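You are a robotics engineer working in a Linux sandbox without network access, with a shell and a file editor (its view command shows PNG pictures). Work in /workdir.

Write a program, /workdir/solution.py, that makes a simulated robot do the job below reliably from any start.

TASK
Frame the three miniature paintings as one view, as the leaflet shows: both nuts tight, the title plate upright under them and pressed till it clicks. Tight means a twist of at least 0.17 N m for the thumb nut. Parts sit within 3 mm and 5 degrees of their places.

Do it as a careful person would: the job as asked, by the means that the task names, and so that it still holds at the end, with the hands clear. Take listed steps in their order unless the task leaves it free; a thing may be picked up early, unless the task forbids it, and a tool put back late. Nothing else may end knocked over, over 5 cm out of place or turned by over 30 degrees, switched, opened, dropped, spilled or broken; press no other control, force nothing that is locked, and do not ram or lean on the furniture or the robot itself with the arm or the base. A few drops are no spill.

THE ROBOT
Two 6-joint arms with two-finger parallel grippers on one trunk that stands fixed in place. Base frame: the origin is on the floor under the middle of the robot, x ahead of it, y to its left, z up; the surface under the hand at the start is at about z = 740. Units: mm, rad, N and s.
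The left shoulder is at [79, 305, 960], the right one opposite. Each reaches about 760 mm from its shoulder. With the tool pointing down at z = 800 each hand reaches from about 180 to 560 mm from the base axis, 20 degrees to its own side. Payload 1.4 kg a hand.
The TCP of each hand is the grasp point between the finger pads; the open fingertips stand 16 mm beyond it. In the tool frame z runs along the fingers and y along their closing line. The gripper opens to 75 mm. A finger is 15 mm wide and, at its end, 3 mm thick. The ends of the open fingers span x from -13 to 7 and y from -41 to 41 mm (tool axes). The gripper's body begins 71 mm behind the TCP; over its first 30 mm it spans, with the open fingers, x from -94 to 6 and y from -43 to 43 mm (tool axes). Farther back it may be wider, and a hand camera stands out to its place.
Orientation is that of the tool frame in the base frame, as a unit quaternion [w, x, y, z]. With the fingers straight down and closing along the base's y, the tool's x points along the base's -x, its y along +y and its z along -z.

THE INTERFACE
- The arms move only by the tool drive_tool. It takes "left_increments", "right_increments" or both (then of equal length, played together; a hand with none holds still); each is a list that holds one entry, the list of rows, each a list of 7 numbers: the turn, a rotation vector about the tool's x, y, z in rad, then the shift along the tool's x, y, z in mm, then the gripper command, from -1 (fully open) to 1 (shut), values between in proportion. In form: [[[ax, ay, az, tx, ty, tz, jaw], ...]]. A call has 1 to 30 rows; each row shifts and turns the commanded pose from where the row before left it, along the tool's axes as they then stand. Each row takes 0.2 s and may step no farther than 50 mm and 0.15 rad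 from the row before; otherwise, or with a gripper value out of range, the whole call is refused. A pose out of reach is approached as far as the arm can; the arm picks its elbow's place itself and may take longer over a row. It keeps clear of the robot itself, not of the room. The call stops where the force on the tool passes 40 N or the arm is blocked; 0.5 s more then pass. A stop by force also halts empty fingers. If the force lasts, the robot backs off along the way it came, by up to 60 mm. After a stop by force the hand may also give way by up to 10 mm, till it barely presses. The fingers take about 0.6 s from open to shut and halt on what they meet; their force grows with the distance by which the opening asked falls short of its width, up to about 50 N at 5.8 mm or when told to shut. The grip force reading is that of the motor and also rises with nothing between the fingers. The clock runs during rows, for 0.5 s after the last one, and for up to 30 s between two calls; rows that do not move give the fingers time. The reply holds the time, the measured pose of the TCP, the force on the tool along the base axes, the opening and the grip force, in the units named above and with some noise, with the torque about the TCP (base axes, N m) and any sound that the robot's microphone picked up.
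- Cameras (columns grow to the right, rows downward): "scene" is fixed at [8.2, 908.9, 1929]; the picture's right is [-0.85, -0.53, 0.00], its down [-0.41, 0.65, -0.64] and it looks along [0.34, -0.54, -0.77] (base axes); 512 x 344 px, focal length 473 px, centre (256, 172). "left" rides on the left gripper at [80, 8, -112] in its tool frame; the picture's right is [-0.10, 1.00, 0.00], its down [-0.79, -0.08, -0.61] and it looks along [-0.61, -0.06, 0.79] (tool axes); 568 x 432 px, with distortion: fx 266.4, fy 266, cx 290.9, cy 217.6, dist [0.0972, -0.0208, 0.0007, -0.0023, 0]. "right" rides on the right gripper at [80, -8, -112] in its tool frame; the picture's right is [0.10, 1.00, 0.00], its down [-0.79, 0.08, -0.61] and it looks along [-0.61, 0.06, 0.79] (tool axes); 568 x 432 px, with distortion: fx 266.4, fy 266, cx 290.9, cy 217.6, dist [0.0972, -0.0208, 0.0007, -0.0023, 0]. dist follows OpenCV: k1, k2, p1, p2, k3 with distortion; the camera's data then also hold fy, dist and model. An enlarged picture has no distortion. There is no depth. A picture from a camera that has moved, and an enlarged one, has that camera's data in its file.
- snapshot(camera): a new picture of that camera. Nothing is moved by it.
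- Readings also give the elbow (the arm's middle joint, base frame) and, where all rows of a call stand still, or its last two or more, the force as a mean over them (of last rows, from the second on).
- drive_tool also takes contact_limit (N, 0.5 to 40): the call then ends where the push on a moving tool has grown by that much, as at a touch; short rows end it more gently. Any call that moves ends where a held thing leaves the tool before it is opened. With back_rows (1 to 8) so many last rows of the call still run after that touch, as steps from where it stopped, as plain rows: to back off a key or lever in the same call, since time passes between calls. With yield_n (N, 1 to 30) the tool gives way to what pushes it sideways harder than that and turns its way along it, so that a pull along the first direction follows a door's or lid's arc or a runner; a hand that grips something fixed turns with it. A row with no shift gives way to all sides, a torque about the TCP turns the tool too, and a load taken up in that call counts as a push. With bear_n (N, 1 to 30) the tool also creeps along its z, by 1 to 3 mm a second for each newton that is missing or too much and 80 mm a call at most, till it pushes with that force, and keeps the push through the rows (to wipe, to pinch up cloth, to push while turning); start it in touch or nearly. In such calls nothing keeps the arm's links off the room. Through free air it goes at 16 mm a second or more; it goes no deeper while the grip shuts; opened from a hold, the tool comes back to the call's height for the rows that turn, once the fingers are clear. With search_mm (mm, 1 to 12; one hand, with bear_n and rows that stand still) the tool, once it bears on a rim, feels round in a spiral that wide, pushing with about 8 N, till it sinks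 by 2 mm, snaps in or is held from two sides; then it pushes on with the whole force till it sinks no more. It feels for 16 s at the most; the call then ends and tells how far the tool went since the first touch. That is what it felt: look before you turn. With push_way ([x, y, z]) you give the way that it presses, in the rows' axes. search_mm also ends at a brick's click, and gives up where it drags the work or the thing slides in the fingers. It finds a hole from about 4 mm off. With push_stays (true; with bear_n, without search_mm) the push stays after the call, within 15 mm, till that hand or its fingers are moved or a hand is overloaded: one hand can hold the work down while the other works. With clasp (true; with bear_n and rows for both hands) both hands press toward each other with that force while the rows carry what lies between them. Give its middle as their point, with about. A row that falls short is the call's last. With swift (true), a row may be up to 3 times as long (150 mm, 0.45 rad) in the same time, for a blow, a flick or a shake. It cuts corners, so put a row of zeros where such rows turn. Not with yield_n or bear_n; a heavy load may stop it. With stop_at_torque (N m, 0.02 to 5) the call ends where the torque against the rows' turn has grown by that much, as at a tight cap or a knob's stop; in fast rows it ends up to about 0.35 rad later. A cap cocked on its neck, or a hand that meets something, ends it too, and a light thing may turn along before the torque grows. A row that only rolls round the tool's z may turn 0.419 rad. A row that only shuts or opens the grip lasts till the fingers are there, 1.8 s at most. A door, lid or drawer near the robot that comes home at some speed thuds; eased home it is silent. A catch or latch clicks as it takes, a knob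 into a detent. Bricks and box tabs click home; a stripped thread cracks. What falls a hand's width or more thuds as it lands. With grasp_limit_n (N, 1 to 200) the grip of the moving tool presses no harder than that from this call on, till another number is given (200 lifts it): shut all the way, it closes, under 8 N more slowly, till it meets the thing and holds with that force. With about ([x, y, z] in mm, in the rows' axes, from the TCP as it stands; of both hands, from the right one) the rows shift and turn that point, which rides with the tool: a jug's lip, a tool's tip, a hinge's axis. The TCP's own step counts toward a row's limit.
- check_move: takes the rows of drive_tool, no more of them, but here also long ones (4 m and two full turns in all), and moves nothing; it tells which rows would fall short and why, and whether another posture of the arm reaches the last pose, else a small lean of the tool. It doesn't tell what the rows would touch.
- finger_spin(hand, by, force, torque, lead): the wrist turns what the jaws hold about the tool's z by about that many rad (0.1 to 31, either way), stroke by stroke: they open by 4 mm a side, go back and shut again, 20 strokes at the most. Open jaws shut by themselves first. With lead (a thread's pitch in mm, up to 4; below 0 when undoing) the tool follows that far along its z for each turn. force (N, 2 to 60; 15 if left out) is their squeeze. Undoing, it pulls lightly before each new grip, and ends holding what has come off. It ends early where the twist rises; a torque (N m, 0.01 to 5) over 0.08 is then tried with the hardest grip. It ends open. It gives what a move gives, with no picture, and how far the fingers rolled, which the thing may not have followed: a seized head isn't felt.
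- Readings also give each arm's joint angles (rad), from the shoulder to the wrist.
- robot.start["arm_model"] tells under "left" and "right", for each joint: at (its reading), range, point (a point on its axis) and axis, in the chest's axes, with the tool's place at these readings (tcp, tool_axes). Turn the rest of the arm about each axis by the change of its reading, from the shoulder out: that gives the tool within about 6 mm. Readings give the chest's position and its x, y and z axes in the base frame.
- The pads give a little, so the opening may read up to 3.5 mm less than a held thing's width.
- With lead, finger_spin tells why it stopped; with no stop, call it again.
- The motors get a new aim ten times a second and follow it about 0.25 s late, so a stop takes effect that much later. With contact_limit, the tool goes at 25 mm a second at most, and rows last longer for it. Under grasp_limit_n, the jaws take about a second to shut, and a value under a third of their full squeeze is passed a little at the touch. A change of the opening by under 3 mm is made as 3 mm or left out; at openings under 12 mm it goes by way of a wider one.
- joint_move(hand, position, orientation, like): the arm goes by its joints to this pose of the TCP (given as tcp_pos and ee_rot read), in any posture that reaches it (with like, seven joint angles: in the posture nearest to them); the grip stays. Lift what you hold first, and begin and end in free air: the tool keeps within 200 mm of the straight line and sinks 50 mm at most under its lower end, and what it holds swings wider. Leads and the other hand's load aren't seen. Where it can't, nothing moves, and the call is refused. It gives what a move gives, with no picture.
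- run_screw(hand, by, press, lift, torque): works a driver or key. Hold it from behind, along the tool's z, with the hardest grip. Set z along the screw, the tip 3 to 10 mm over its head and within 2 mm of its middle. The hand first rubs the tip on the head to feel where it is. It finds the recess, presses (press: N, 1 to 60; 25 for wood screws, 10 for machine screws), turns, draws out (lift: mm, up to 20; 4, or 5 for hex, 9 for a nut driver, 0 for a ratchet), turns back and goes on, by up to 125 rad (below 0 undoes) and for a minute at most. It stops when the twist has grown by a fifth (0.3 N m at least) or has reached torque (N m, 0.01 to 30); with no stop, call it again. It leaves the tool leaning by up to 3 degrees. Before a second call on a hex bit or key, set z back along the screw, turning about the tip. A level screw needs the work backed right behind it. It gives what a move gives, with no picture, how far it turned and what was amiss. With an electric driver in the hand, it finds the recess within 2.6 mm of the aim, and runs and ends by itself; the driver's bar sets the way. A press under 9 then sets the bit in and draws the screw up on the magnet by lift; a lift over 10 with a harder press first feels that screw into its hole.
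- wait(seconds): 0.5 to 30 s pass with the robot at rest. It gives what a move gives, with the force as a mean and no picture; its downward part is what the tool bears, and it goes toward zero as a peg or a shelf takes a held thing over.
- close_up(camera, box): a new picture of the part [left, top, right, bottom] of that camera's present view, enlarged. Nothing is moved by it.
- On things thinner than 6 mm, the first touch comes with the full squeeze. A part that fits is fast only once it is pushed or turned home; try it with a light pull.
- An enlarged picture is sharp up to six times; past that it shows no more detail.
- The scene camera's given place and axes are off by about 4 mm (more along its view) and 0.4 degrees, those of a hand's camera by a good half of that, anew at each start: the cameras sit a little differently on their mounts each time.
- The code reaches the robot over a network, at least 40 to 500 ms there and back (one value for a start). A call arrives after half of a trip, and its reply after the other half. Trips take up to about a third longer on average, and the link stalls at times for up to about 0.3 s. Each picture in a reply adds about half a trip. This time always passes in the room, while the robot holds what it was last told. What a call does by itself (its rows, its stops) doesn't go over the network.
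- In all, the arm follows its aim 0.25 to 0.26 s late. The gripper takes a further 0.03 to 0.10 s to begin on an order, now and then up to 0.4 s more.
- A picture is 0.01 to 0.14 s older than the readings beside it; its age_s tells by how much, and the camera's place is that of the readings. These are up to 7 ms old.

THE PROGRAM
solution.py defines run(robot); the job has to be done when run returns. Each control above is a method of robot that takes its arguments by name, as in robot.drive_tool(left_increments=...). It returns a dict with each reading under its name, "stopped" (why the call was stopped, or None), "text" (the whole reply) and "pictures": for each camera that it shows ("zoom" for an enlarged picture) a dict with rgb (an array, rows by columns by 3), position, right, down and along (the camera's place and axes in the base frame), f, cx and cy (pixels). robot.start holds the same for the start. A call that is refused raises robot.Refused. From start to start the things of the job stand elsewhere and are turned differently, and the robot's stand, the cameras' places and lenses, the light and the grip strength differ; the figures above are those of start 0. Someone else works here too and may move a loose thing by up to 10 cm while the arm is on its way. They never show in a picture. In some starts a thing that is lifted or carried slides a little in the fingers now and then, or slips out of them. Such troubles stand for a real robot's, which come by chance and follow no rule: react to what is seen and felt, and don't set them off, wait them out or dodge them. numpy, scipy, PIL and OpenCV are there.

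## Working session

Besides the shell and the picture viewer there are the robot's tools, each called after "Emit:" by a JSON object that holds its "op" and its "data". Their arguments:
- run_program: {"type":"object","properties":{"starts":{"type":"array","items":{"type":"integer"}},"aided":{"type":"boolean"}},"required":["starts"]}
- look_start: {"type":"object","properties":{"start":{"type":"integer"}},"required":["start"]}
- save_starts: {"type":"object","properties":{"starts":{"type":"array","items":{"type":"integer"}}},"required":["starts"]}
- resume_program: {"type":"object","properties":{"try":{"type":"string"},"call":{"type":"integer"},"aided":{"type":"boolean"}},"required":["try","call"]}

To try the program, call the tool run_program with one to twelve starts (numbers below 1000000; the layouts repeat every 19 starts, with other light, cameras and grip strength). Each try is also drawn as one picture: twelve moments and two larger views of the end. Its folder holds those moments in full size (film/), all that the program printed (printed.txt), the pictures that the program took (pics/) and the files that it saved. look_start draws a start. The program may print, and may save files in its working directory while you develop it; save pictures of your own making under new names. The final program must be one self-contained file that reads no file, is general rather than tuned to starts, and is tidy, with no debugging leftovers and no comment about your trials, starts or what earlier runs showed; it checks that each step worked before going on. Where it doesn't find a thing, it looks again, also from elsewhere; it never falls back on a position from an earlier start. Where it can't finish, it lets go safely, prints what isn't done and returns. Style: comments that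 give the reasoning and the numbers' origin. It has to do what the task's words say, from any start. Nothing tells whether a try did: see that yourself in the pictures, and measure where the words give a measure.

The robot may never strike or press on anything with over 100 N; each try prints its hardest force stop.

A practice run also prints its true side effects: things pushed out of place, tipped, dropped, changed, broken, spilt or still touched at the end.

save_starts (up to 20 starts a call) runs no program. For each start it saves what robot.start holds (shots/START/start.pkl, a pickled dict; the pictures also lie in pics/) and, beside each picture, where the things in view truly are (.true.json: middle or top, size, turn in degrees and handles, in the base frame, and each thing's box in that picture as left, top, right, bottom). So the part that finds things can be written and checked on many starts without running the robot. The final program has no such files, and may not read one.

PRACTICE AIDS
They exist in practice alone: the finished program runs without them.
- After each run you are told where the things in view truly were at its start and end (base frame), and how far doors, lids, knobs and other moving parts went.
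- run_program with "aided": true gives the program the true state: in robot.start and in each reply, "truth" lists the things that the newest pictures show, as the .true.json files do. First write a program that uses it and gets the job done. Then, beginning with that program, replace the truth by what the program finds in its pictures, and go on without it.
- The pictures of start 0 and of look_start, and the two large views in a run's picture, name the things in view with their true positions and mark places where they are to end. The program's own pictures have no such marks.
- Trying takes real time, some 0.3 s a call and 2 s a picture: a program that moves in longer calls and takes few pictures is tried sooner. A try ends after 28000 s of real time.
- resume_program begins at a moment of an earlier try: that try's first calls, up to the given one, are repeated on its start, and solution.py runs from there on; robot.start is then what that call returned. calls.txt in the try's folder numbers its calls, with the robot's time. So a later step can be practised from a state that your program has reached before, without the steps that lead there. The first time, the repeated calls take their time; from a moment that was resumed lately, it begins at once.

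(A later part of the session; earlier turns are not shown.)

```bash
cd /workdir; for s in 100 101 102 103; do echo "== $s"; grep -E "=====|DROP|LIE|likely|PLAN|SETBACK|RESULT|RECOVERED|gripped|held|look |STOP|Error" runs/034_start$s/log.txt | cut -c1-215; done
```

```text
== 100
 124 #42 ===== left nut
 124 #42 PLAN left nut None
 142 #44 look left nut 0.57 113 [-4.8 0.3 0.1 | -0.1 -0.2 0.6]
 161 #51 likely 0.83 [-412.3 179.0 0.0 | 0.0 0.0 0.0]
 177 #55 LIE left nut 0.63 [-411.2 178.2 0.6 | 0.1 -0.2 -1.8] tilt 0 TRUE [ 0.  1. -1.] yaw 165.0 tilt 0 19.5(1.15,0) 19.2(1.15,0) 7.0(1.15,44) 7.0(1.15,44) 6.8(1.15,44)
 178 #55 PLAN left nut ('left', True, '3.2', '[1.6 -6.1 19.9 | 180.0 45.0 -75.0]', '[-140.0 0.0 40.8 | 0.0 0.0 33.0]')
 186 #57 look left nut 0.56 116 [1.5 -1.7 -0.1 | 0.3 0.1 0.4]
 193 #61 gripped left nut 22.7 [-0.05 -0.47 -1.35]
 198 #63 held 0.72 102 0 [-0.4 2.4 -1.9 | -0.1 -0.2 0.0]
 218 #66 DROP left nut 1 thing [-436.2 -168.7 69.0 | -59.0 -12.9 -92.1]
 221 #68 RESULT left nut 1 ok
 230 #73 likely 0.70 [-397.1 -170.2 0.0 | 0.0 0.0 0.0]
 244 #77 LIE left nut 0.50 [-398.8 -169.4 1.2 | -0.0 0.3 -2.4] tilt 0 TRUE [ 1.  1. -1.] yaw 133.0 tilt 180 15.2(1.15,0) 14.9(1.15,0) 8.5(1.15,90) 8.4(1.15,90) 8.4(1.15,90)
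 244 #77 likely 0.21 [-167.1 -5.2 0.0 | 0.0 0.0 0.0]
 274 #81 LIE left nut 0.38 [-163.3 -22.1 12.9 | 90.3 -0.0 -0.7] tilt 90 TRUE [-266.   39.   -6.] yaw -13.0 tilt 0 7.2(1.08,91) 7.0(1.08,91) 6.1(1.08,46) 5.6(1.15,90) 5.4(1.00,7)
 274 #81 likely 0.17 [-262.1 -65.2 0.0 | 0.0 0.0 0.0]
 310 #85 LIE left nut 0.49 [-282.3 -80.1 16.1 | 70.8 -10.2 3.5] tilt 71 TRUE [-116.  -81.  -11.] yaw 133.0 tilt 180 8.0(1.00,77) 8.0(1.00,73) 6.5(1.00,68) 6.4(1.00,95) 5.7(1.08,90)
 325 #87 likely 0.69 [-399.6 -167.7 0.0 | 0.0 0.0 0.0]
 325 #87 PLAN left nut ('left', True, '2.2', '[-2.9 -1.7 21.0 | -180.0 25.0 -150.0]', '[-140.0 0.0 40.8 | 0.0 0.0 96.0]')
 328 #89 look left nut 0.46 93 [-1.1 -1.1 -0.2 | -0.3 -0.1 2.3]
 335 #93 gripped left nut 22.3 [ 0.48 -0.89  0.68]
 339 #95 held 0.49 75 0 [-1.8 -0.9 0.1 | 1.4 -2.7 -0.1]
 358 #97 DROP left nut 2 table [-163.1 -223.3 69.8 | -66.7 57.8 86.2]
 360 #99 RESULT left nut 2 ok
 368 #104 likely 0.82 [-193.2 -209.8 0.0 | 0.0 0.0 0.0]
 379 #108 LIE left nut 0.54 [-196.1 -211.1 1.1 | 0.1 -0.1 0.2] tilt 0 TRUE [ 2.  0. -1.] yaw -128.0 tilt 0 16.4(1.15,0) 16.0(1.15,1) 8.3(1.15,90) 8.3(1.15,90) 8.1(1.15,88)
 379 #108 likely 0.14 [-13.2 -84.8 0.0 | 0.0 0.0 0.0]
 407 #113 LIE left nut 0.44 [5.7 -81.3 22.4 | 108.3 -34.5 169.0] tilt 105 TRUE [-200. -136.  -14.] yaw -128.0 tilt 0 6.8(1.00,105) 6.4(1.00,72) 6.4(1.00,72) 6.3(1.00,104) 6.2(1.00,72)
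 407 #113 likely 0.14 [-43.2 -84.8 0.0 | 0.0 0.0 0.0]
 438 #117 LIE left nut 0.27 [-37.5 -82.8 11.5 | 90.0 -0.0 0.4] tilt 90 TRUE [-157. -121.   -5.] yaw -128.0 tilt 0 6.5(1.15,90) 6.1(1.08,90) 6.0(1.15,90) 5.3(1.00,93) 5.2(1.00,50)
 465 #120 likely 0.75 [-195.7 -212.3 0.0 | 0.0 0.0 0.0]
 465 #120 likely 0.15 [164.3 -109.8 0.0 | 0.0 0.0 0.0]
 465 #120 PLAN left nut ('left', True, '2.2', '[-3.3 0.0 21.0 | 180.0 25.0 180.0]', '[-140.0 0.0 40.8 | 0.0 0.0 126.0]')
 470 #122 look left nut 0.62 128 [1.1 -0.2 0.7 | -0.2 -0.4 3.4]
 478 #126 gripped left nut 22.3 [-0.29 -0.08 -0.94]
 483 #128 held 0.68 100 0 [-1.2 -0.1 -0.1 | -0.3 0.2 0.1]
 494 #130 held 0.64 93 0 [-1.4 -0.0 -0.1 | 0.0 -0.1 0.0]
 495 #131 RECOVERED left nut TRUE [ 3.  -3.  26.2] yaw -99.0 tilt 0
 515 #139 likely 0.72 [-146.0 -138.3 0.0 | 0.0 0.0 0.0]
 527 #143 LIE left nut 0.66 [-147.5 -140.1 -0.0 | -0.7 0.1 1.2] tilt 1 TRUE [ 0.  1. -0.] yaw -115.0 tilt 0 21.6(1.15,1) 21.0(1.15,1) 11.4(1.15,44) 11.3(1.15,44) 11.1(1.15,44)
 527 #143 likely 0.23 [-163.5 -18.3 0.0 | 0.0 0.0 0.0]
 527 #143 likely 0.21 [-148.5 -158.3 0.0 | 0.0 0.0 0.0]
 527 #143 RESULT left nut take ok
== 101
 138 #42 ===== plate
 138 #42 PLAN plate ('right', True, '0.0', '[-1.0 0.0 31.3 | 180.0 0.0 -0.0]', '[0.0 -54.0 18.8 | 0.0 0.0 0.0]')
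 161 #45 look plate 0.58 116 [2.8 2.6 0.0 | 0.4 0.0 0.1]
 169 #49 gripped plate 13.9 [ 0.13 -0.12  0.15]
 174 #51 held 0.84 50 0 [-0.8 0.5 -2.6 | -0.1 -1.6 0.1]
 192 #53 DROP plate 0 thing [-92.2 -141.1 41.2 | -0.0 -4.2 -127.3]
 196 #55 RESULT plate 0 ok
 211 #61 likely 0.72 [-94.1 -138.0 0.0 | 0.0 0.0 74.5]
 231 #65 LIE plate 0.85 [-98.2 -140.8 -5.1 | -3.1 -16.5 -115.4] tilt 17 TRUE [1. 1. 1.] yaw -115.0 tilt 15 16.6(1.00,17) 16.5(1.00,18) 16.4(1.00,18) 16.0(1.00,16) 15.6(1.00,17)
 231 #65 likely 0.50 [-109.1 -143.0 0.0 | 0.0 0.0 29.8]
 231 #65 likely 0.35 [-104.1 -125.5 0.0 | 0.0 0.0 178.8]
 231 #65 PLAN plate ('left', True, '0.6', '[-0.0 -2.5 32.8 | -180.0 20.0 -90.0]', '[0.0 -54.0 18.8 | 0.0 0.0 0.0]')
 248 #67 look plate 0.78 111 [-1.1 -1.1 -0.3 | -2.1 1.3 0.7]
 260 #72 gripped plate 46.7 [ 2.85 -0.78 -0.77]
 265 #74 held 0.81 104 0 [0.0 5.8 -4.9 | 1.9 0.6 -0.8]
 285 #76 DROP plate 2 board [-92.5 0.6 61.1 | -82.6 -0.0 89.1]
 288 #78 RESULT plate 2 ok
 300 #83 likely 0.72 [-124.1 2.6 0.0 | 0.0 0.0 89.4]
 323 #87 LIE plate 0.77 [-127.2 0.7 32.7 | -179.6 0.0 -93.6] tilt 180 TRUE [-1. -1.  2.] yaw 86.0 tilt 180 16.1(1.08,179) 16.1(1.08,179) 15.0(1.00,178) 15.0(1.00,179) 14.8(1.00,178)
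 323 #87 likely 0.34 [-139.1 -2.4 0.0 | 0.0 0.0 149.0]
 323 #87 likely 0.30 [-139.1 -17.4 0.0 | 0.0 0.0 37.2]
 323 #87 PLAN plate ('right', False, '7.1', '[-0.0 -5.8 3.7 | 0.0 -40.4 -90.0]', '[120.0 -165.0 10.4 | -99.0 0.0 -80.0]')
 341 #90 look plate 0.60 69 [0.6 0.6 0.4 | 1.5 0.5 -0.6]
 361 #98 gripped plate 46.7 [-0.52  1.38 -1.1 ]
 365 #100 held 0.63 102 0 [-0.3 3.2 1.1 | 0.7 -0.1 -0.0]
 387 #108 likely 0.56 [135.4 -162.6 0.0 | 0.0 0.0 89.4]
 398 #112 LIE plate 0.54 [118.0 -164.7 5.3 | 88.5 0.2 99.5] tilt 88 TRUE [0. 0. 1.] yaw 100.0 tilt 90 15.0(1.15,90) 14.7(1.15,91) 13.6(1.15,90) 13.1(1.15,89) 9.9(1.15,0)
 398 #112 likely 0.25 [122.9 -142.6 0.0 | 0.0 0.0 134.1]
 409 #116 LIE plate 0.54 [118.3 -164.7 6.5 | 90.9 -0.2 98.7] tilt 91 TRUE [-0.  0.  1.] yaw 100.0 tilt 90 13.9(1.15,90) 11.2(1.15,90) 10.3(1.15,90) 9.9(1.15,90) 8.6(1.15,180)
 409 #116 likely 0.21 [120.4 -160.1 0.0 | 0.0 0.0 44.7]
 421 #120 LIE plate 0.08 [113.2 -131.5 7.4 | 90.0 0.0 16.2] tilt 90 TRUE [ 16. -16.  -0.] yaw 100.0 tilt 90 1.9(1.15,90) 1.7(1.15,48) 1.6(1.15,90) 1.6(1.15,48) 1.4(1.15,90)
 426 #122 likely 0.45 [132.9 -162.6 0.0 | 0.0 0.0 96.8]
 426 #122 likely 0.20 [145.4 -157.6 0.0 | 0.0 0.0 141.5]
 427 #122 PLAN plate ('right', False, '6.8', '[0.0 8.8 25.2 | 180.0 48.5 90.0]', '[90.0 -165.0 -9.9 | 3.0 -0.0 -80.0]')
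 432 #124 look plate 0.63 68 [1.2 0.5 -0.6 | 0.0 -0.1 1.3]
 450 #131 gripped plate 46.7 [0.74 6.1  0.57]
 456 #133 held 0.59 88 0 [-0.8 -1.6 -1.6 | 1.6 1.3 0.5]
 493 #142 likely 0.92 [93.6 -163.2 0.0 | 0.0 0.0 96.8]
 503 #146 LIE plate 0.86 [93.7 -162.0 -12.0 | -1.2 -0.0 -80.9] tilt 1 TRUE [0. 1. 2.] yaw -81.0 tilt 0 20.9(1.15,1) 20.8(1.15,1) 20.8(1.15,0) 20.8(1.15,0) 18.7(1.15,180)
 503 #146 likely 0.36 [106.1 -160.7 0.0 | 0.0 0.0 149.0]
 503 #146 likely 0.36 [81.1 -165.7 0.0 | 0.0 0.0 44.7]
 503 #146 PLAN plate ('right', True, '0.4', '[0.0 1.0 31.3 | -180.0 0.0 -90.0]', '[0.0 -54.0 18.8 | 0.0 0.0 0.0]')
 507 #148 look plate 0.65 100 [-3.2 -1.3 0.3 | -3.2 0.3 0.2]
 511 #151 gripped plate 46.9 [-0.57  0.16  0.11]
 515 #153 held 0.89 112 0 [0.0 -4.4 2.1 | -7.0 -0.1 -0.0]
 523 #155 held 0.96 120 0 [0.0 1.1 -3.4 | -0.1 -0.1 0.0]
 525 #156 RECOVERED plate TRUE [ 3.   4.  31.2] yaw -91.0 tilt 11
 543 #164 likely 0.83 [122.5 -161.9 0.0 | 0.0 0.0 96.8]
 551 #168 LIE plate 0.75 [121.8 -159.0 18.6 | 179.5 -0.3 100.2] tilt 179 TRUE [-1.  1.  1.] yaw -79.0 tilt 180 17.3(1.15,179) 17.2(1.15,180) 17.2(1.15,179) 17.1(1.15,180) 11.4(1.15,0)
 551 #168 likely 0.34 [107.5 -146.9 0.0 | 0.0 0.0 149.0]
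 551 #168 likely 0.33 [110.0 -164.4 0.0 | 0.0 0.0 44.7]
 551 #168 RESULT plate take ok
== 102
 133 #42 ===== left rail
 134 #42 PLAN left rail ('right', True, '0.7', '[15.5 0.0 21.5 | 180.0 20.0 180.0]', '[-140.0 0.0 14.8 | 0.0 0.0 90.0]')
 158 #45 look left rail 0.83 155 [-2.1 -2.3 -0.3 | 0.1 0.2 0.2]
 170 #51 gripped left rail 21.1 [ 0.3  -0.63 -2.61]
 175 #53 held 0.70 141 0 [3.4 -0.3 -3.3 | 0.1 -0.7 -0.1]
 191 #55 DROP left rail 1 board [82.7 -4.1 63.9 | -52.8 0.0 178.3]
 195 #57 RESULT left rail 1 ok
 203 #62 likely 0.99 [77.6 5.7 0.0 | 0.0 0.0 154.3]
 225 #66 LIE left rail 0.63 [83.4 -12.2 20.5 | -2.1 -0.4 -27.4] tilt 2 TRUE [ 1. -0.  3.] yaw 153.0 tilt 0 19.4(1.08,1) 19.3(1.08,1) 19.0(1.08,1) 19.0(1.08,1) 18.2(1.00,5)
 225 #66 likely 0.36 [67.6 -14.3 0.0 | 0.0 0.0 0.0]
 225 #66 likely 0.34 [120.1 -39.3 0.0 | 0.0 0.0 123.4]
 226 #66 PLAN left rail ('right', True, '0.2', '[17.9 -0.0 20.6 | 180.0 5.0 -0.0]', '[-140.0 0.0 14.8 | 0.0 0.0 -90.0]')
 244 #68 look left rail 0.68 138 [-0.6 0.7 0.2 | 1.7 1.1 0.4]
 255 #73 gripped left rail 21.4 [ 0.49 -0.81  0.63]
 260 #75 held 0.61 92 0 [-1.5 0.2 -1.6 | 0.5 1.1 0.0]
 290 #78 DROP left rail 2 table [125.6 -198.8 65.2 | 70.4 0.0 86.2]
 294 #80 RESULT left rail 2 ok
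 308 #86 likely 0.69 [137.9 -191.4 0.0 | 0.0 0.0 74.0]
 324 #90 LIE left rail 0.13 [108.7 -207.8 0.1 | 0.0 0.0 -103.9] tilt 0 TRUE [ -8. -56.  -0.] yaw -97.0 tilt 0 4.4(1.15,0) 4.4(1.15,0) 4.2(1.15,180) 4.0(1.15,180) 3.7(1.15,180)
 324 #90 likely 0.24 [120.4 -173.9 0.0 | 0.0 0.0 104.9]
 353 #94 LIE left rail 0.17 [103.2 -158.1 -3.4 | 6.0 -1.9 92.0] tilt 6 TRUE [  -3. -106.    3.] yaw -97.0 tilt 0 5.1(1.00,6) 5.0(1.00,5) 4.9(1.00,5) 4.8(1.00,5) 4.7(1.00,14)
 353 #94 likely 0.23 [105.4 -226.4 0.0 | 0.0 0.0 49.4]
 377 #98 LIE left rail 0.06 [111.3 -211.8 0.1 | 0.0 -0.0 56.9] tilt 0 TRUE [-10. -52.  -0.] yaw -97.0 tilt 0 2.1(1.15,0) 1.9(1.15,0) 1.6(1.15,0) 1.5(1.15,0) 1.3(1.15,90)
 381 #100 likely 0.53 [100.4 -258.9 0.0 | 0.0 0.0 86.4]
 391 #104 LIE left rail 0.56 [99.3 -264.3 -1.4 | -0.1 -0.3 83.3] tilt 0 TRUE [2. 0. 1.] yaw -97.0 tilt 0 21.3(1.15,0) 21.2(1.15,0) 21.0(1.15,0) 20.9(1.15,0) 11.0(1.15,180)
 391 #104 likely 0.22 [122.9 -258.9 0.0 | 0.0 0.0 117.2]
 391 #104 likely 0.20 [77.9 -258.9 0.0 | 0.0 0.0 55.5]
 392 #104 PLAN left rail ('right', False, '3.1', '[38.4 0.0 20.6 | 180.0 -20.0 180.0]', '[210.0 -190.0 0.0 | 0.0 0.0 -40.0]')
 398 #106 look left rail 0.63 133 [-0.9 -0.3 -0.1 | 0.0 -0.2 0.1]
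 403 #110 gripped left rail 21.4 [-0.08 -0.01  0.44]
 407 #112 held 0.62 97 0 [2.1 -0.1 -7.5 | 0.0 -7.8 0.1]
 433 #118 PLAN left rail ('right', True, '0.1', '[0.8 -0.0 21.0 | 180.0 10.0 -0.0]', '[-140.0 0.0 14.8 | 0.0 0.0 -90.0]')
 445 #121 look left rail 0.64 135 [0.1 2.6 -0.1 | 0.0 -0.5 0.6]
 454 #125 gripped left rail 21.8 [-0.26  0.98 -0.47]
 461 #127 held 0.67 114 0 [-0.5 0.5 -0.6 | 0.5 0.5 -0.6]
 476 #129 held 0.68 115 0 [-1.4 0.5 -1.7 | 0.3 1.4 -0.7]
 479 #130 RECOVERED left rail TRUE [ 2.   1.  53.2] yaw 0.0 tilt 1
 509 #139 likely 0.77 [-176.3 -213.1 0.0 | 0.0 0.0 160.4]
 520 #143 LIE left rail 0.65 [-177.6 -215.4 -1.2 | 0.2 0.3 -20.1] tilt 0 TRUE [-0. -1.  1.] yaw 160.0 tilt 0 22.1(1.15,0) 22.1(1.15,0) 22.0(1.15,0) 21.9(1.15,0) 13.4(1.15,180)
 520 #143 likely 0.27 [-166.3 -193.1 0.0 | 0.0 0.0 12.3]
 520 #143 likely 0.25 [-208.8 -225.6 0.0 | 0.0 0.0 12.3]
 520 #143 RESULT left rail take ok
== 103
 134 #42 ===== plain rail
 136 #42 PLAN plain rail ('left', False, '7.5', '[-1.0 -2.8 21.0 | -164.0 0.0 -0.0]', '[-300.0 -65.0 0.0 | 0.0 0.0 -40.0]')
 155 #44 look plain rail 0.65 80 [2.0 -1.0 -0.7 | 0.1 0.0 0.1]
 163 #48 gripped plain rail 21.4 [0.25 0.67 2.17]
 168 #50 held 0.80 67 0 [0.7 0.3 2.2 | 0.0 -2.4 -0.2]
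 189 #56 PLAN plain rail ('right', True, '2.5', '[90.7 -0.0 20.9 | 180.0 40.0 -0.0]', '[0.0 54.1 15.4 | 3.0 0.0 0.0]')
 200 #59 look plain rail 0.67 129 [-2.6 0.1 -0.5 | 0.1 -0.1 0.3]
 212 #65 gripped plain rail 21.4 [-0.59  0.34  0.6 ]
 216 #67 held 0.66 105 0 [-2.6 0.8 0.1 | 0.1 0.9 -0.8]
 239 #70 DROP plain rail 1 board [-83.9 10.3 60.6 | 69.9 -0.0 -71.9]
 243 #72 RESULT plain rail 1 ok
 258 #78 likely 0.77 [-46.1 45.5 0.0 | 0.0 0.0 156.7]
 280 #82 LIE plain rail 0.49 [-61.2 41.7 27.6 | 89.5 -3.3 -27.8] tilt 89 TRUE [-2.  0.  3.] yaw 152.0 tilt 83 15.8(1.08,89) 15.3(1.08,84) 15.2(1.00,84) 15.2(1.00,84) 15.2(1.00,84)
 280 #82 likely 0.34 [-43.6 8.0 0.0 | 0.0 0.0 175.3]
 324 #87 LIE plain rail 0.18 [-45.5 8.2 71.6 | 173.1 -3.6 0.7] tilt 172 TRUE [-23.  26. -31.] yaw 152.0 tilt 83 5.2(1.00,175) 4.3(1.00,13) 4.3(1.00,173) 4.1(1.08,180) 3.8(1.08,90)
 324 #87 likely 0.34 [16.4 -7.0 0.0 | 0.0 0.0 143.4]
 357 #91 LIE plain rail 0.42 [-5.5 -0.7 43.5 | 169.5 -4.4 -29.0] tilt 169 TRUE [-62.  36.  -3.] yaw 152.0 tilt 83 9.5(1.00,166) 8.1(1.00,163) 5.4(1.00,53) 4.8(1.00,178) 4.7(1.00,149)
 376 #94 likely 0.86 [-36.1 23.0 0.0 | 0.0 0.0 154.1]
 376 #94 likely 0.34 [-43.6 0.5 0.0 | 0.0 0.0 167.3]
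 376 #94 likely 0.27 [-26.1 48.0 0.0 | 0.0 0.0 167.3]
 378 #94 PLAN plain rail ('right', False, '8.0', '[35.5 10.5 9.6 | 90.0 0.0 -38.3]', '[-240.0 -140.0 7.4 | 42.0 0.0 -40.0]')
 388 #97 look plain rail 0.75 106 [-7.3 0.2 1.3 | -2.6 -0.5 0.8]
 393 #101 gripped plain rail 19.4 [-0.27 -1.06  0.18]
 397 #103 held 0.84 100 0 [4.1 1.5 0.3 | 1.0 -0.2 0.3]
 421 #114 likely 0.79 [-256.0 -149.2 0.0 | 0.0 0.0 140.8]
 435 #118 LIE plain rail 0.70 [-246.4 -147.1 11.4 | 90.0 -0.3 -40.4] tilt 90 TRUE [-0.  1. -0.] yaw 140.0 tilt 90 20.4(1.15,90) 20.3(1.15,90) 17.2(1.15,90) 16.8(1.15,90) 13.0(1.15,180)
 435 #118 likely 0.22 [-326.0 -61.7 0.0 | 0.0 0.0 127.5]
 435 #118 likely 0.22 [-148.5 -171.7 0.0 | 0.0 0.0 167.3]
 437 #118 PLAN plain rail ('left', False, '6.7', '[1.9 11.9 9.6 | -90.0 0.0 174.7]', '[-240.0 -115.0 6.0 | 33.0 -0.0 140.0]')
 451 #121 look plain rail 0.73 92 [0.4 0.7 -1.0 | -0.8 0.2 -0.1]
 462 #126 gripped plain rail 19.4 [ 0.52 -0.77  0.22]
 468 #128 held 0.81 63 0 [-0.0 -1.8 -0.4 | -0.1 0.2 -0.4]
 507 #139 likely 0.86 [-239.2 -115.1 0.0 | 0.0 0.0 138.1]
 516 #143 LIE plain rail 0.62 [-241.5 -114.7 -0.0 | -0.1 -0.4 138.9] tilt 0 TRUE [0. 1. 0.] yaw -41.0 tilt 0 20.2(1.15,0) 20.2(1.15,0) 20.2(1.15,0) 20.0(1.15,0) 16.2(1.15,180)
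 516 #143 likely 0.26 [-119.2 -190.1 0.0 | 0.0 0.0 151.4]
 516 #143 likely 0.21 [-369.2 -30.1 0.0 | 0.0 0.0 151.4]
 517 #143 PLAN plain rail ('right', True, '2.5', '[-90.7 0.0 20.9 | 180.0 40.0 180.0]', '[0.0 54.1 15.4 | -3.0 0.0 180.0]')
 528 #146 look plain rail 0.67 131 [0.1 -0.9 -0.5 | -0.1 0.2 -0.1]
 534 #151 gripped plain rail 21.4 [1.34 0.2  0.76]
 537 #153 held 0.67 106 0 [3.2 -0.0 -3.0 | 0.1 0.3 -0.5]
 543 #155 held 0.56 88 0 [3.3 0.0 -3.0 | 0.0 0.3 -0.5]
 553 #160 held 0.56 91 0 [3.1 -0.1 -2.7 | -0.0 0.2 -0.5]
 562 #165 held 0.55 89 0 [3.0 -0.0 -2.6 | -0.0 0.2 -0.5]
 570 #170 held 0.56 91 0 [3.0 0.0 -2.6 | -0.0 0.2 -0.5]
 593 #180 held 0.55 70 0 [3.0 0.0 -2.8 | -0.1 0.4 -0.5]
 603 #186 RESULT plain rail put ok
 603 #186 ===== blue painting
 603 #186 PLAN blue painting ('right', True, '1.2', '[16.4 0.0 20.6 | 180.0 -20.0 180.0]', '[0.0 0.0 14.8 | 0.0 0.0 0.0]')
 607 #188 look blue painting 0.81 128 [-0.9 0.7 0.3 | -0.3 0.2 -0.2]
 613 #192 gripped blue painting 49.3 [-0.27  0.26 -0.56]
 617 #194 held 0.69 83 0 [0.7 0.7 -0.2 | -0.3 0.4 -0.3]
 627 #196 DROP blue painting 0 table [171.7 -167.3 67.2 | -0.1 24.9 -12.3]
 629 #198 RESULT blue painting 0 ok
 635 #203 likely 0.83 [161.8 -167.6 0.0 | 0.0 0.0 0.0]
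 642 #207 LIE blue painting 0.70 [156.5 -163.0 -1.0 | 0.3 -0.2 2.9] tilt 0 TRUE [-1.  1.  1.] yaw 3.0 tilt 0 19.7(1.15,0) 19.7(1.15,0) 19.6(1.15,0) 19.5(1.15,0)
 642 #207 likely 0.19 [104.3 -165.1 0.0 | 0.0 0.0 178.8]
 643 #207 PLAN blue painting ('right', True, '0.8', '[16.1 -0.0 21.5 | 180.0 30.0 -0.0]', '[0.0 0.0 14.8 | 0.0 0.0 0.0]')
 646 #209 look blue painting 0.70 135 [0.3 2.4 -0.0 | 0.1 -0.5 -0.1]
 652 #213 gripped blue painting 49.0 [ 0.73 -0.04 -1.47]
 655 #215 held 0.70 106 0 [-0.2 -0.6 -1.8 | -0.0 0.2 -0.1]
 661 #217 held 0.73 113 0 [-0.4 -0.6 -1.8 | -0.1 0.4 -0.1]
 662 #218 RECOVERED blue painting TRUE [ 1.   3.  36.2] yaw -90.0 tilt 0
 678 #226 likely 0.84 [94.3 -170.3 0.0 | 0.0 0.0 0.0]
 685 #230 LIE blue painting 0.73 [91.9 -165.2 0.8 | 0.1 0.0 0.3] tilt 0 TRUE [-2.  1. -1.] yaw 0.0 tilt 0 20.8(1.15,0) 20.6(1.15,0) 20.5(1.15,0) 20.4(1.15,0)
 685 #230 RESULT blue painting take ok
```

```bash
cd /workdir; ls; wc -l src/*.py dev/*.py exp/*.py; cat build.py
```

```text
bak
build.py
dev
exp
mem.log
mont.py
pics
py
runs
shots
solution.py
src
start0
v
   104 src/a_math.py
    68 src/b_kin.py
   306 src/c_vision.py
    77 src/d_shapes.py
   252 src/e_arm.py
    94 src/f_table.py
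   248 src/g_things.py
   342 src/h_plan.py
   252 src/i_bench.py
   554 src/j_job.py
    12 src/k_run.py
    97 dev/base.py
    43 dev/bc.py
    14 dev/bd.py
    17 dev/bm.py
    42 dev/bs.py
     7 dev/c1.py
    35 dev/c3.py
    29 dev/data.py
    23 dev/geom.py
    26 dev/geom2.py
   131 dev/hooks.py
  2462 dev/lib.py
  2219 dev/lib_old.py
    19 dev/lint.py
    28 dev/p1.py
    35 dev/p2.py
    29 dev/p3.py
     5 dev/q1.py
    17 dev/s1.py
    12 dev/st.py
     6 dev/sub.py
    18 dev/util.py
    11 dev/v1.py
   188 dev/vis.py
    19 dev/vw.py
    14 exp/all.py
    23 exp/dither.py
    29 exp/drag.py
    42 exp/drop.py
    31 exp/feel.py
    27 exp/feel2.py
    11 exp/frame.py
    31 exp/nut.py
    33 exp/nut2.py
    34 exp/nut3.py
    20 exp/nut4.py
    20 exp/plate.py
    18 exp/probe.py
    21 exp/survey.py
  8195 total
#!/usr/bin/env python
"""build.py [final | EXPERIMENT]: joins src/*.py into solution.py; dev lines (#dev) are dropped in the final build."""
import glob,sys,re
mode=sys.argv[1] if len(sys.argv)>1 else 'dev'
text='\n\n'.join(open(f).read() for f in sorted(glob.glob('/workdir/src/*.py')))
if mode=='final': text=''.join(l for l in text.splitlines(True) if not l.rstrip().endswith('#dev'))
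else:
    text+='\n\n'+open('/workdir/dev/hooks.py').read()
    if mode not in('dev','lib'): text+='\n\n'+open(f'/workdir/exp/{mode}.py').read()
open('/workdir/dev/lib.py' if mode=='lib' else '/workdir/solution.py','w').write(text)
compile(text,'solution.py','exec')
```

```bash
cd /workdir; cat src/i_bench.py
```

```text
# ---------------------------------------------------------------------------------------------
# The bench: what is known of it, how the arms get about on it and how they look at it.

class Setback(Exception):
    """A step did not come out as meant; it may be tried again."""


# Survey poses, from an arm's foot: bearing (degrees, outward), distance, height, lean (degrees).
# At that height the hand passes over the parts, and at that distance it stays short of the leaflet.
PARK = (55, 240, 20, -5)
SURVEY = [(40, 420, 0, 22), (8, 420, 0, 22), (-25, 420, 0, 22), (-55, 400, 0, 15), (-50, 250, 20, -5), (0, 250, 20, -5)]
SECOND_SURVEY = [(60, 400, 0, 15), (25, 340, 20, 25), (-10, 440, 0, 30), (-40, 440, 0, 30), (-70, 340, 20, 15), (-25, 280, 20, 5)]


class Bench:
    def __init__(self, robot):
        self.arms = [Arm(robot, name) for name in ('left', 'right')]
        self.things = all_things()
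        self.leaflet = self.rest = None  # their poses; the rest counts on its own once the plate is off it
        self.setbacks, self.trouble = 0, None  # how many there were, and the last one until it is put right

    def bodies(self, *but):
        """All that is known to stand or lie on the table, but for these things."""
        fixed = [(shape, T) for shape, T in ((BOARD, HERE), (LEAFLET, self.leaflet), (REST, self.rest)) if T is not None]
        return fixed + [(t.shape, t.pose) for t in self.things.values() if t.pose is not None and t not in but]

    def obstacles(self, *but):
        arm = self.arms[0]
        return self.bodies(*but) + [(SHELF, arm.base @ inv(arm.foot))]

    # ----- getting about

    @staticmethod
    def station(arm, bearing, distance, height, lean):
        return arm.base @ turn(2, bearing * DEG * arm.outward) @ shift(distance, 0, height) @ turn(1, -lean * DEG) @ DOWN

    def park(self, arm):
        if not arm.parked:
            self.go(arm, self.station(arm, *PARK))
            arm.parked = True

    def go(self, arm, goal, jaw=None):
        arm.jaw = arm.jaw if jaw is None else jaw
        path = route(arm, goal, self.obstacles(*(arm.load or ())[:1]))
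        if path is None:
            raise Setback('no free way for the %s arm' % arm.name)
        arm.bias = np.zeros(6)
        trouble = arm.follow(path, 32 if arm.load else 46, rest=1)
        if trouble:
            raise Setback('the %s arm was stopped: %s' % (arm.name, trouble))

    def travel(self, arm, goal, jaw=None):
        """One arm works at a time; the other waits out of its way."""
        self.park(self.arms[arm is self.arms[0]])
        self.go(arm, goal, jaw)

    # ----- the first look round

    def sweep(self, arm, stations):
        """Pictures from these stations. After each setback they lie a little elsewhere, and so does the glare."""
        views = []
        for bearing, *rest in stations:
            self.travel(arm, self.station(arm, bearing + 8 * np.sin(GOLDEN_ANGLE * self.setbacks), *rest), 75)
            views.append(arm.snapshot())
        return views

    def sight_board(self, arm, view, wide):
        """Fits the board in a view and lets the arm's model learn from it."""
        tool, others = arm.tool_at(arm.place(view).q), self.bodies()[1:]
        zoom = view.f / arm.lens.f
        starts = search(view, BOARD, HERE, planar(24, 3, np.arange(-6, 7, 2) * DEG), blur=3 * zoom) if wide else [HERE]
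        reaches = np.geomspace(20 * zoom, 3, 5).round()
        fit = max((refine([view], BOARD, HERE, [15] * 3 + [0.07] * 3, others, tool, start, reaches) for start in starts),
                  key=lambda f: f.support, default=Fit(HERE))
        show_fit(fit, 'board')  #dev
        say('sight', '%.2f %d' % (fit.score, fit.support), pp(fit.pose))  #dev
        if fit.score > 0.35 and fit.support > 40:
            arm.learn(view, fit, tool)

    def find_board(self, arm, views):
        """Sets the arm's frame by the board."""
        table, stand, errors = TableMap([arm.place(v) for v in views], (50, 0), (550, 300), 8), arm.stand, arm.errors.copy()
        for score, T in table.match(table.share('card', 'wood'), table.share('table'), (342, 170), np.arange(-24, 25, 4) * DEG, 3):
            arm.stand, arm.errors, arm.sightings = inv(T) @ stand, errors.copy(), []
            for view in best_views([arm.place(v) for v in views], BOARD, HERE, 5):
                self.sight_board(arm, view, len(arm.sightings) < 2)
            say('board %.2f' % score, len(arm.sightings), pp(arm.foot @ inv(arm.base)))  #dev
            if len(arm.sightings) >= 2 and np.sort(arm.misfit)[1] < 5:
                return True
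        arm.stand, arm.errors, arm.sightings = stand, errors, []
        return False

    def board_views(self, arm):
        """Close views of the board. With the hand rolled far both ways, they tell the wrist's errors apart."""
        near_end = np.clip(arm.base[0, 3] / 2, -90, 90)
        points = np.stack(grid(near_end + np.arange(-90, 91, 30), np.arange(-80, 81, 40), [BOARD_TOP]), -1)
        for rolls in (-70, -90), (-20, 0, 20), (70, 90):
            pose = vantage(arm, points, self.obstacles(), rolls)
            if pose is not None:
                self.travel(arm, arm.within_reach(shift(z=max((90 if arm.sightings else 120) - pose[2, 3], 0)) @ pose))
                yield arm.close_up(points, 1.5)

    def survey(self):
        """Finds the board with each hand's camera, then the leaflet, then the parts."""
        views, self.things, self.leaflet = {}, all_things(), None
        for arm in self.arms:
            arm.forget()
        for arm in self.arms:
            views[arm] = self.sweep(arm, SURVEY)
            arm.table_green = np.median([table_chroma(view)[0] for view in views[arm]])
            if not arm.fit_fingers(arm.close_up(apply(arm.pose, np.concatenate(finger_hulls(75)[::3])), masked=False)):
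                arm.fit_fingers(arm.view(views[arm][1].picture, masked=False))
            self.park(arm)
        found = [arm for arm in self.arms if self.find_board(arm, views[arm])]
        for arm in self.arms:
            if not found:
                views[arm] += self.sweep(arm, SECOND_SURVEY)
                found = [arm] * self.find_board(arm, views[arm])
        if not found:
            raise Setback('the board was not found')
        for arm in self.arms:
            if arm not in found:
                arm.stand = found[0].base @ inv(found[0].foot) @ arm.foot
        self.leaflet = find_leaflet([arm.place(v) for arm in found for v in views[arm]])
        if self.leaflet is None:
            raise Setback('the leaflet was not found')
        for arm in self.arms[::-1]:
            for view in self.board_views(arm):
                views[arm].append(view)
                if arm in found:
                    self.sight_board(arm, view, True)
            if arm not in found and not self.find_board(arm, views[arm]):
                raise Setback('the %s camera did not find the board' % arm.name)
            say('misfit', arm.misfit)  #dev
        views = [arm.place(v) for arm in self.arms for v in views[arm]]
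        self.leaflet = refine(views, LEAFLET, self.leaflet, [6, 6, 0.3, 0.003, 0.003, 0.02], gap=12).pose
        if self.find_parts(views) < 0.45:
            self.find_parts(views + [view for arm in self.arms for view in self.sweep(arm, SECOND_SURVEY)])
        for kind in 'rail', 'nut':  # of two like parts, the one lying more to the left goes to the left
            left, right = self.things['left ' + kind], self.things['right ' + kind]
            if left.pose is not None and right.pose is not None and left.pose[0, 3] > right.pose[0, 3]:
                left.pose, right.pose = right.pose, left.pose

    # ----- finding the parts

    def find_parts(self, views):
        """Looks for all parts in a map made from these views. Returns the lowest of their scores."""
        for view in views:
            view.hide([apply(inv(view.arm.place(view).pose) @ self.leaflet, LEAFLET.solids[0].points)], 2)
        table, scores, things = TableMap(views), [], list(self.things.values())
        for thing in things:
            thing.pose = None
        # In the sun the yellow painting and the plate's rest look alike, so the surer of the two chooses first.
        things[2:4] = sorted(things[2:4], key=lambda thing: -locate(thing, views, table, self.bodies()).score)
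        for thing in things:
            fit = locate(thing, views, table, self.bodies())
            scores.append(fit.score)
            say('find', thing.name, '%.2f' % fit.score, fit.pose is not None and pp(fit.pose))  #dev
            if fit.score > 0.35:
                # Lettering cannot be read from afar; until it is, the plate is taken to face the robot.
                up = fit.pose[0, 0] if thing.grip is PLATE_GRIP else uprightness(views, thing, fit.pose)
                thing.pose = fit.pose @ HALF_TURN if up < 0 else fit.pose
        self.sort_long_rails(things, views)
        return min(scores)

    def sort_long_rails(self, sought, views):
        """The long rails differ by the label alone, so one may have been taken for the other."""
        rails = plain, marked = self.things['plain rail'], self.things['marked rail']
        fresh = [rail in sought and rail.pose is not None for rail in rails]
        contrast = [label_contrast(views, rail.pose) if new else np.nan for rail, new in zip(rails, fresh)]
        say('labels', np.array(contrast))  #dev
        if np.isfinite(contrast).all():
            if contrast[0] > contrast[1]:
                plain.pose, marked.pose = marked.pose, plain.pose
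        elif not plain.placed and (contrast[0] > 0.2 or contrast[1] < 0.1):
            plain.pose, marked.pose = marked.pose if fresh[1] else None, plain.pose if fresh[0] else None

    def nearest_arm(self, place):
        return min(self.arms, key=lambda arm: length(arm.base[:2, 3] - place[:2]))

    def look_round(self, around):
        """Pictures of a place, one by one, then sets of pictures of the whole table."""
        arm, last = self.nearest_arm(around), []
        points = np.stack(grid(*[c + np.arange(-120, 121, 40) for c in around[:2]], [10]), -1)
        for rolls in (0, -45, 45), (-90, -45), (45, 90):
            pose = vantage(arm, points, self.obstacles(), rolls, last)
            if pose is not None:
                self.travel(arm, pose, 75)
                last = [arm.snapshot()]
                yield last, (330, 330)
        for stations, arm in itertools.product((SURVEY, SECOND_SURVEY), (arm, self.arms[arm is self.arms[0]])):
            yield self.sweep(arm, stations), np.add((720, 470), abs(around[:2]))

    def examine(self, thing, T, eye):
        """Looks closely, from two sides, at what an eye saw at T. Returns the thing's fit there, and the views."""
        arm, others, views = self.nearest_arm(T[:3, 3]), self.bodies(thing), []
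        pose = laid(thing.shape, shift(z=12) @ T @ shift(*-thing.shape.centre), others, eye)
        points = np.concatenate([apply(shift(*d) @ pose, skin(thing.shape)) for d in 16 * np.vstack([np.eye(3), -np.eye(3)[:2]])])
        for _ in range(2):
            tool = vantage(arm, points, self.obstacles(thing) + [(thing.shape, shift(z=15) @ pose)], unlike=views)
            if tool is not None:
                self.travel(arm, tool, 75)
                views.append(arm.close_up(points))
        note_examine(thing, views, T, eye, others)  #dev
        fit = how_it_lies(thing, views, T, eye, others)
        show_lie(thing, fit)  #dev
        return fit, views

    def seek(self, thing, around):
        """Looks for a thing that is not where it was thought, and sees how it lies."""
        thing.pose, thing.last_seen, thing.just_found = None, around, True
        if thing.shape is PLATE:
            thing.grip, thing.size, thing.colours = END_GRIP, (48, 14), ('brass',)
        best, tried = Fit(None), []
        for number, (views, reach) in enumerate(self.look_round(around)):
            enough = max(0.55 - 0.06 * number, 0.3)  # in poor light no fit is a good one
            for score, T in likely_places(thing, views, self.bodies(), around, reach)[:3]:
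                say('likely %.2f' % score, pp(T))  #dev
                if best.score < enough and all(length((T - other)[:2, 3]) > 15 for other in tried):
                    tried.append(T)
                    eye = min((view.pose[:3, 3] for view in views), key=lambda eye: length(eye - T[:3, 3]))
                    fit, close = self.examine(thing, T, eye)
                    if fit.score > best.score:
                        best, its_views = fit, close
            if best.score >= enough:
                thing.pose = best.pose
                if tilt(thing.pose) < 0.4:
                    self.sort_long_rails([thing], its_views)
                if thing.pose is not None:
                    return
                best = Fit(None)
        raise Setback('the %s was not found' % thing.name)

    def look(self, arm, thing, slack):
        """Fits a thing, which should be near the fingers, in a close picture."""
        spots = apply(thing.pose, skin(thing.shape))
        spots = spots[length(spots - apply(arm.pose, (0, 0, 30))) < 130]
        if not len(spots):
            return Fit(thing.pose), None
        view = arm.close_up(np.concatenate([spots + d for d in np.vstack([np.eye(3)[:2], -np.eye(3)[:2]]) * (slack + 2)]))
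        askew = 0.01 if tilt(thing.pose) < 1e-3 else 0.06
        spread = [8, 8, 3, askew, askew, 0.15]
        fit = fit_near(view, thing.shape, thing.pose, self.bodies(thing), slack, spread, level_frame(thing.pose))
        if fit.outlines:
            # One picture tells little of distance: bright rims blur, which puts things 0.8 mm too low on
            # average and 3 mm in harsh light. So most of a small difference in height is not believed.
            middle = fit.outlines[0].points.mean(0)
            off = apply(fit.pose, middle)[2] - apply(thing.pose, middle)[2] + 0.8
            fit.pose = slid(fit.pose, view.pose[:3, 3], apply(fit.pose, middle), 0.8 - np.clip(0.7 * off, -2.5, 2.5))
        show_fit(fit, thing.name)  #dev
        say('look', thing.name, '%.2f %d' % (fit.score, fit.support), pp(inv(thing.pose) @ fit.pose))  #dev
        return fit, view
```

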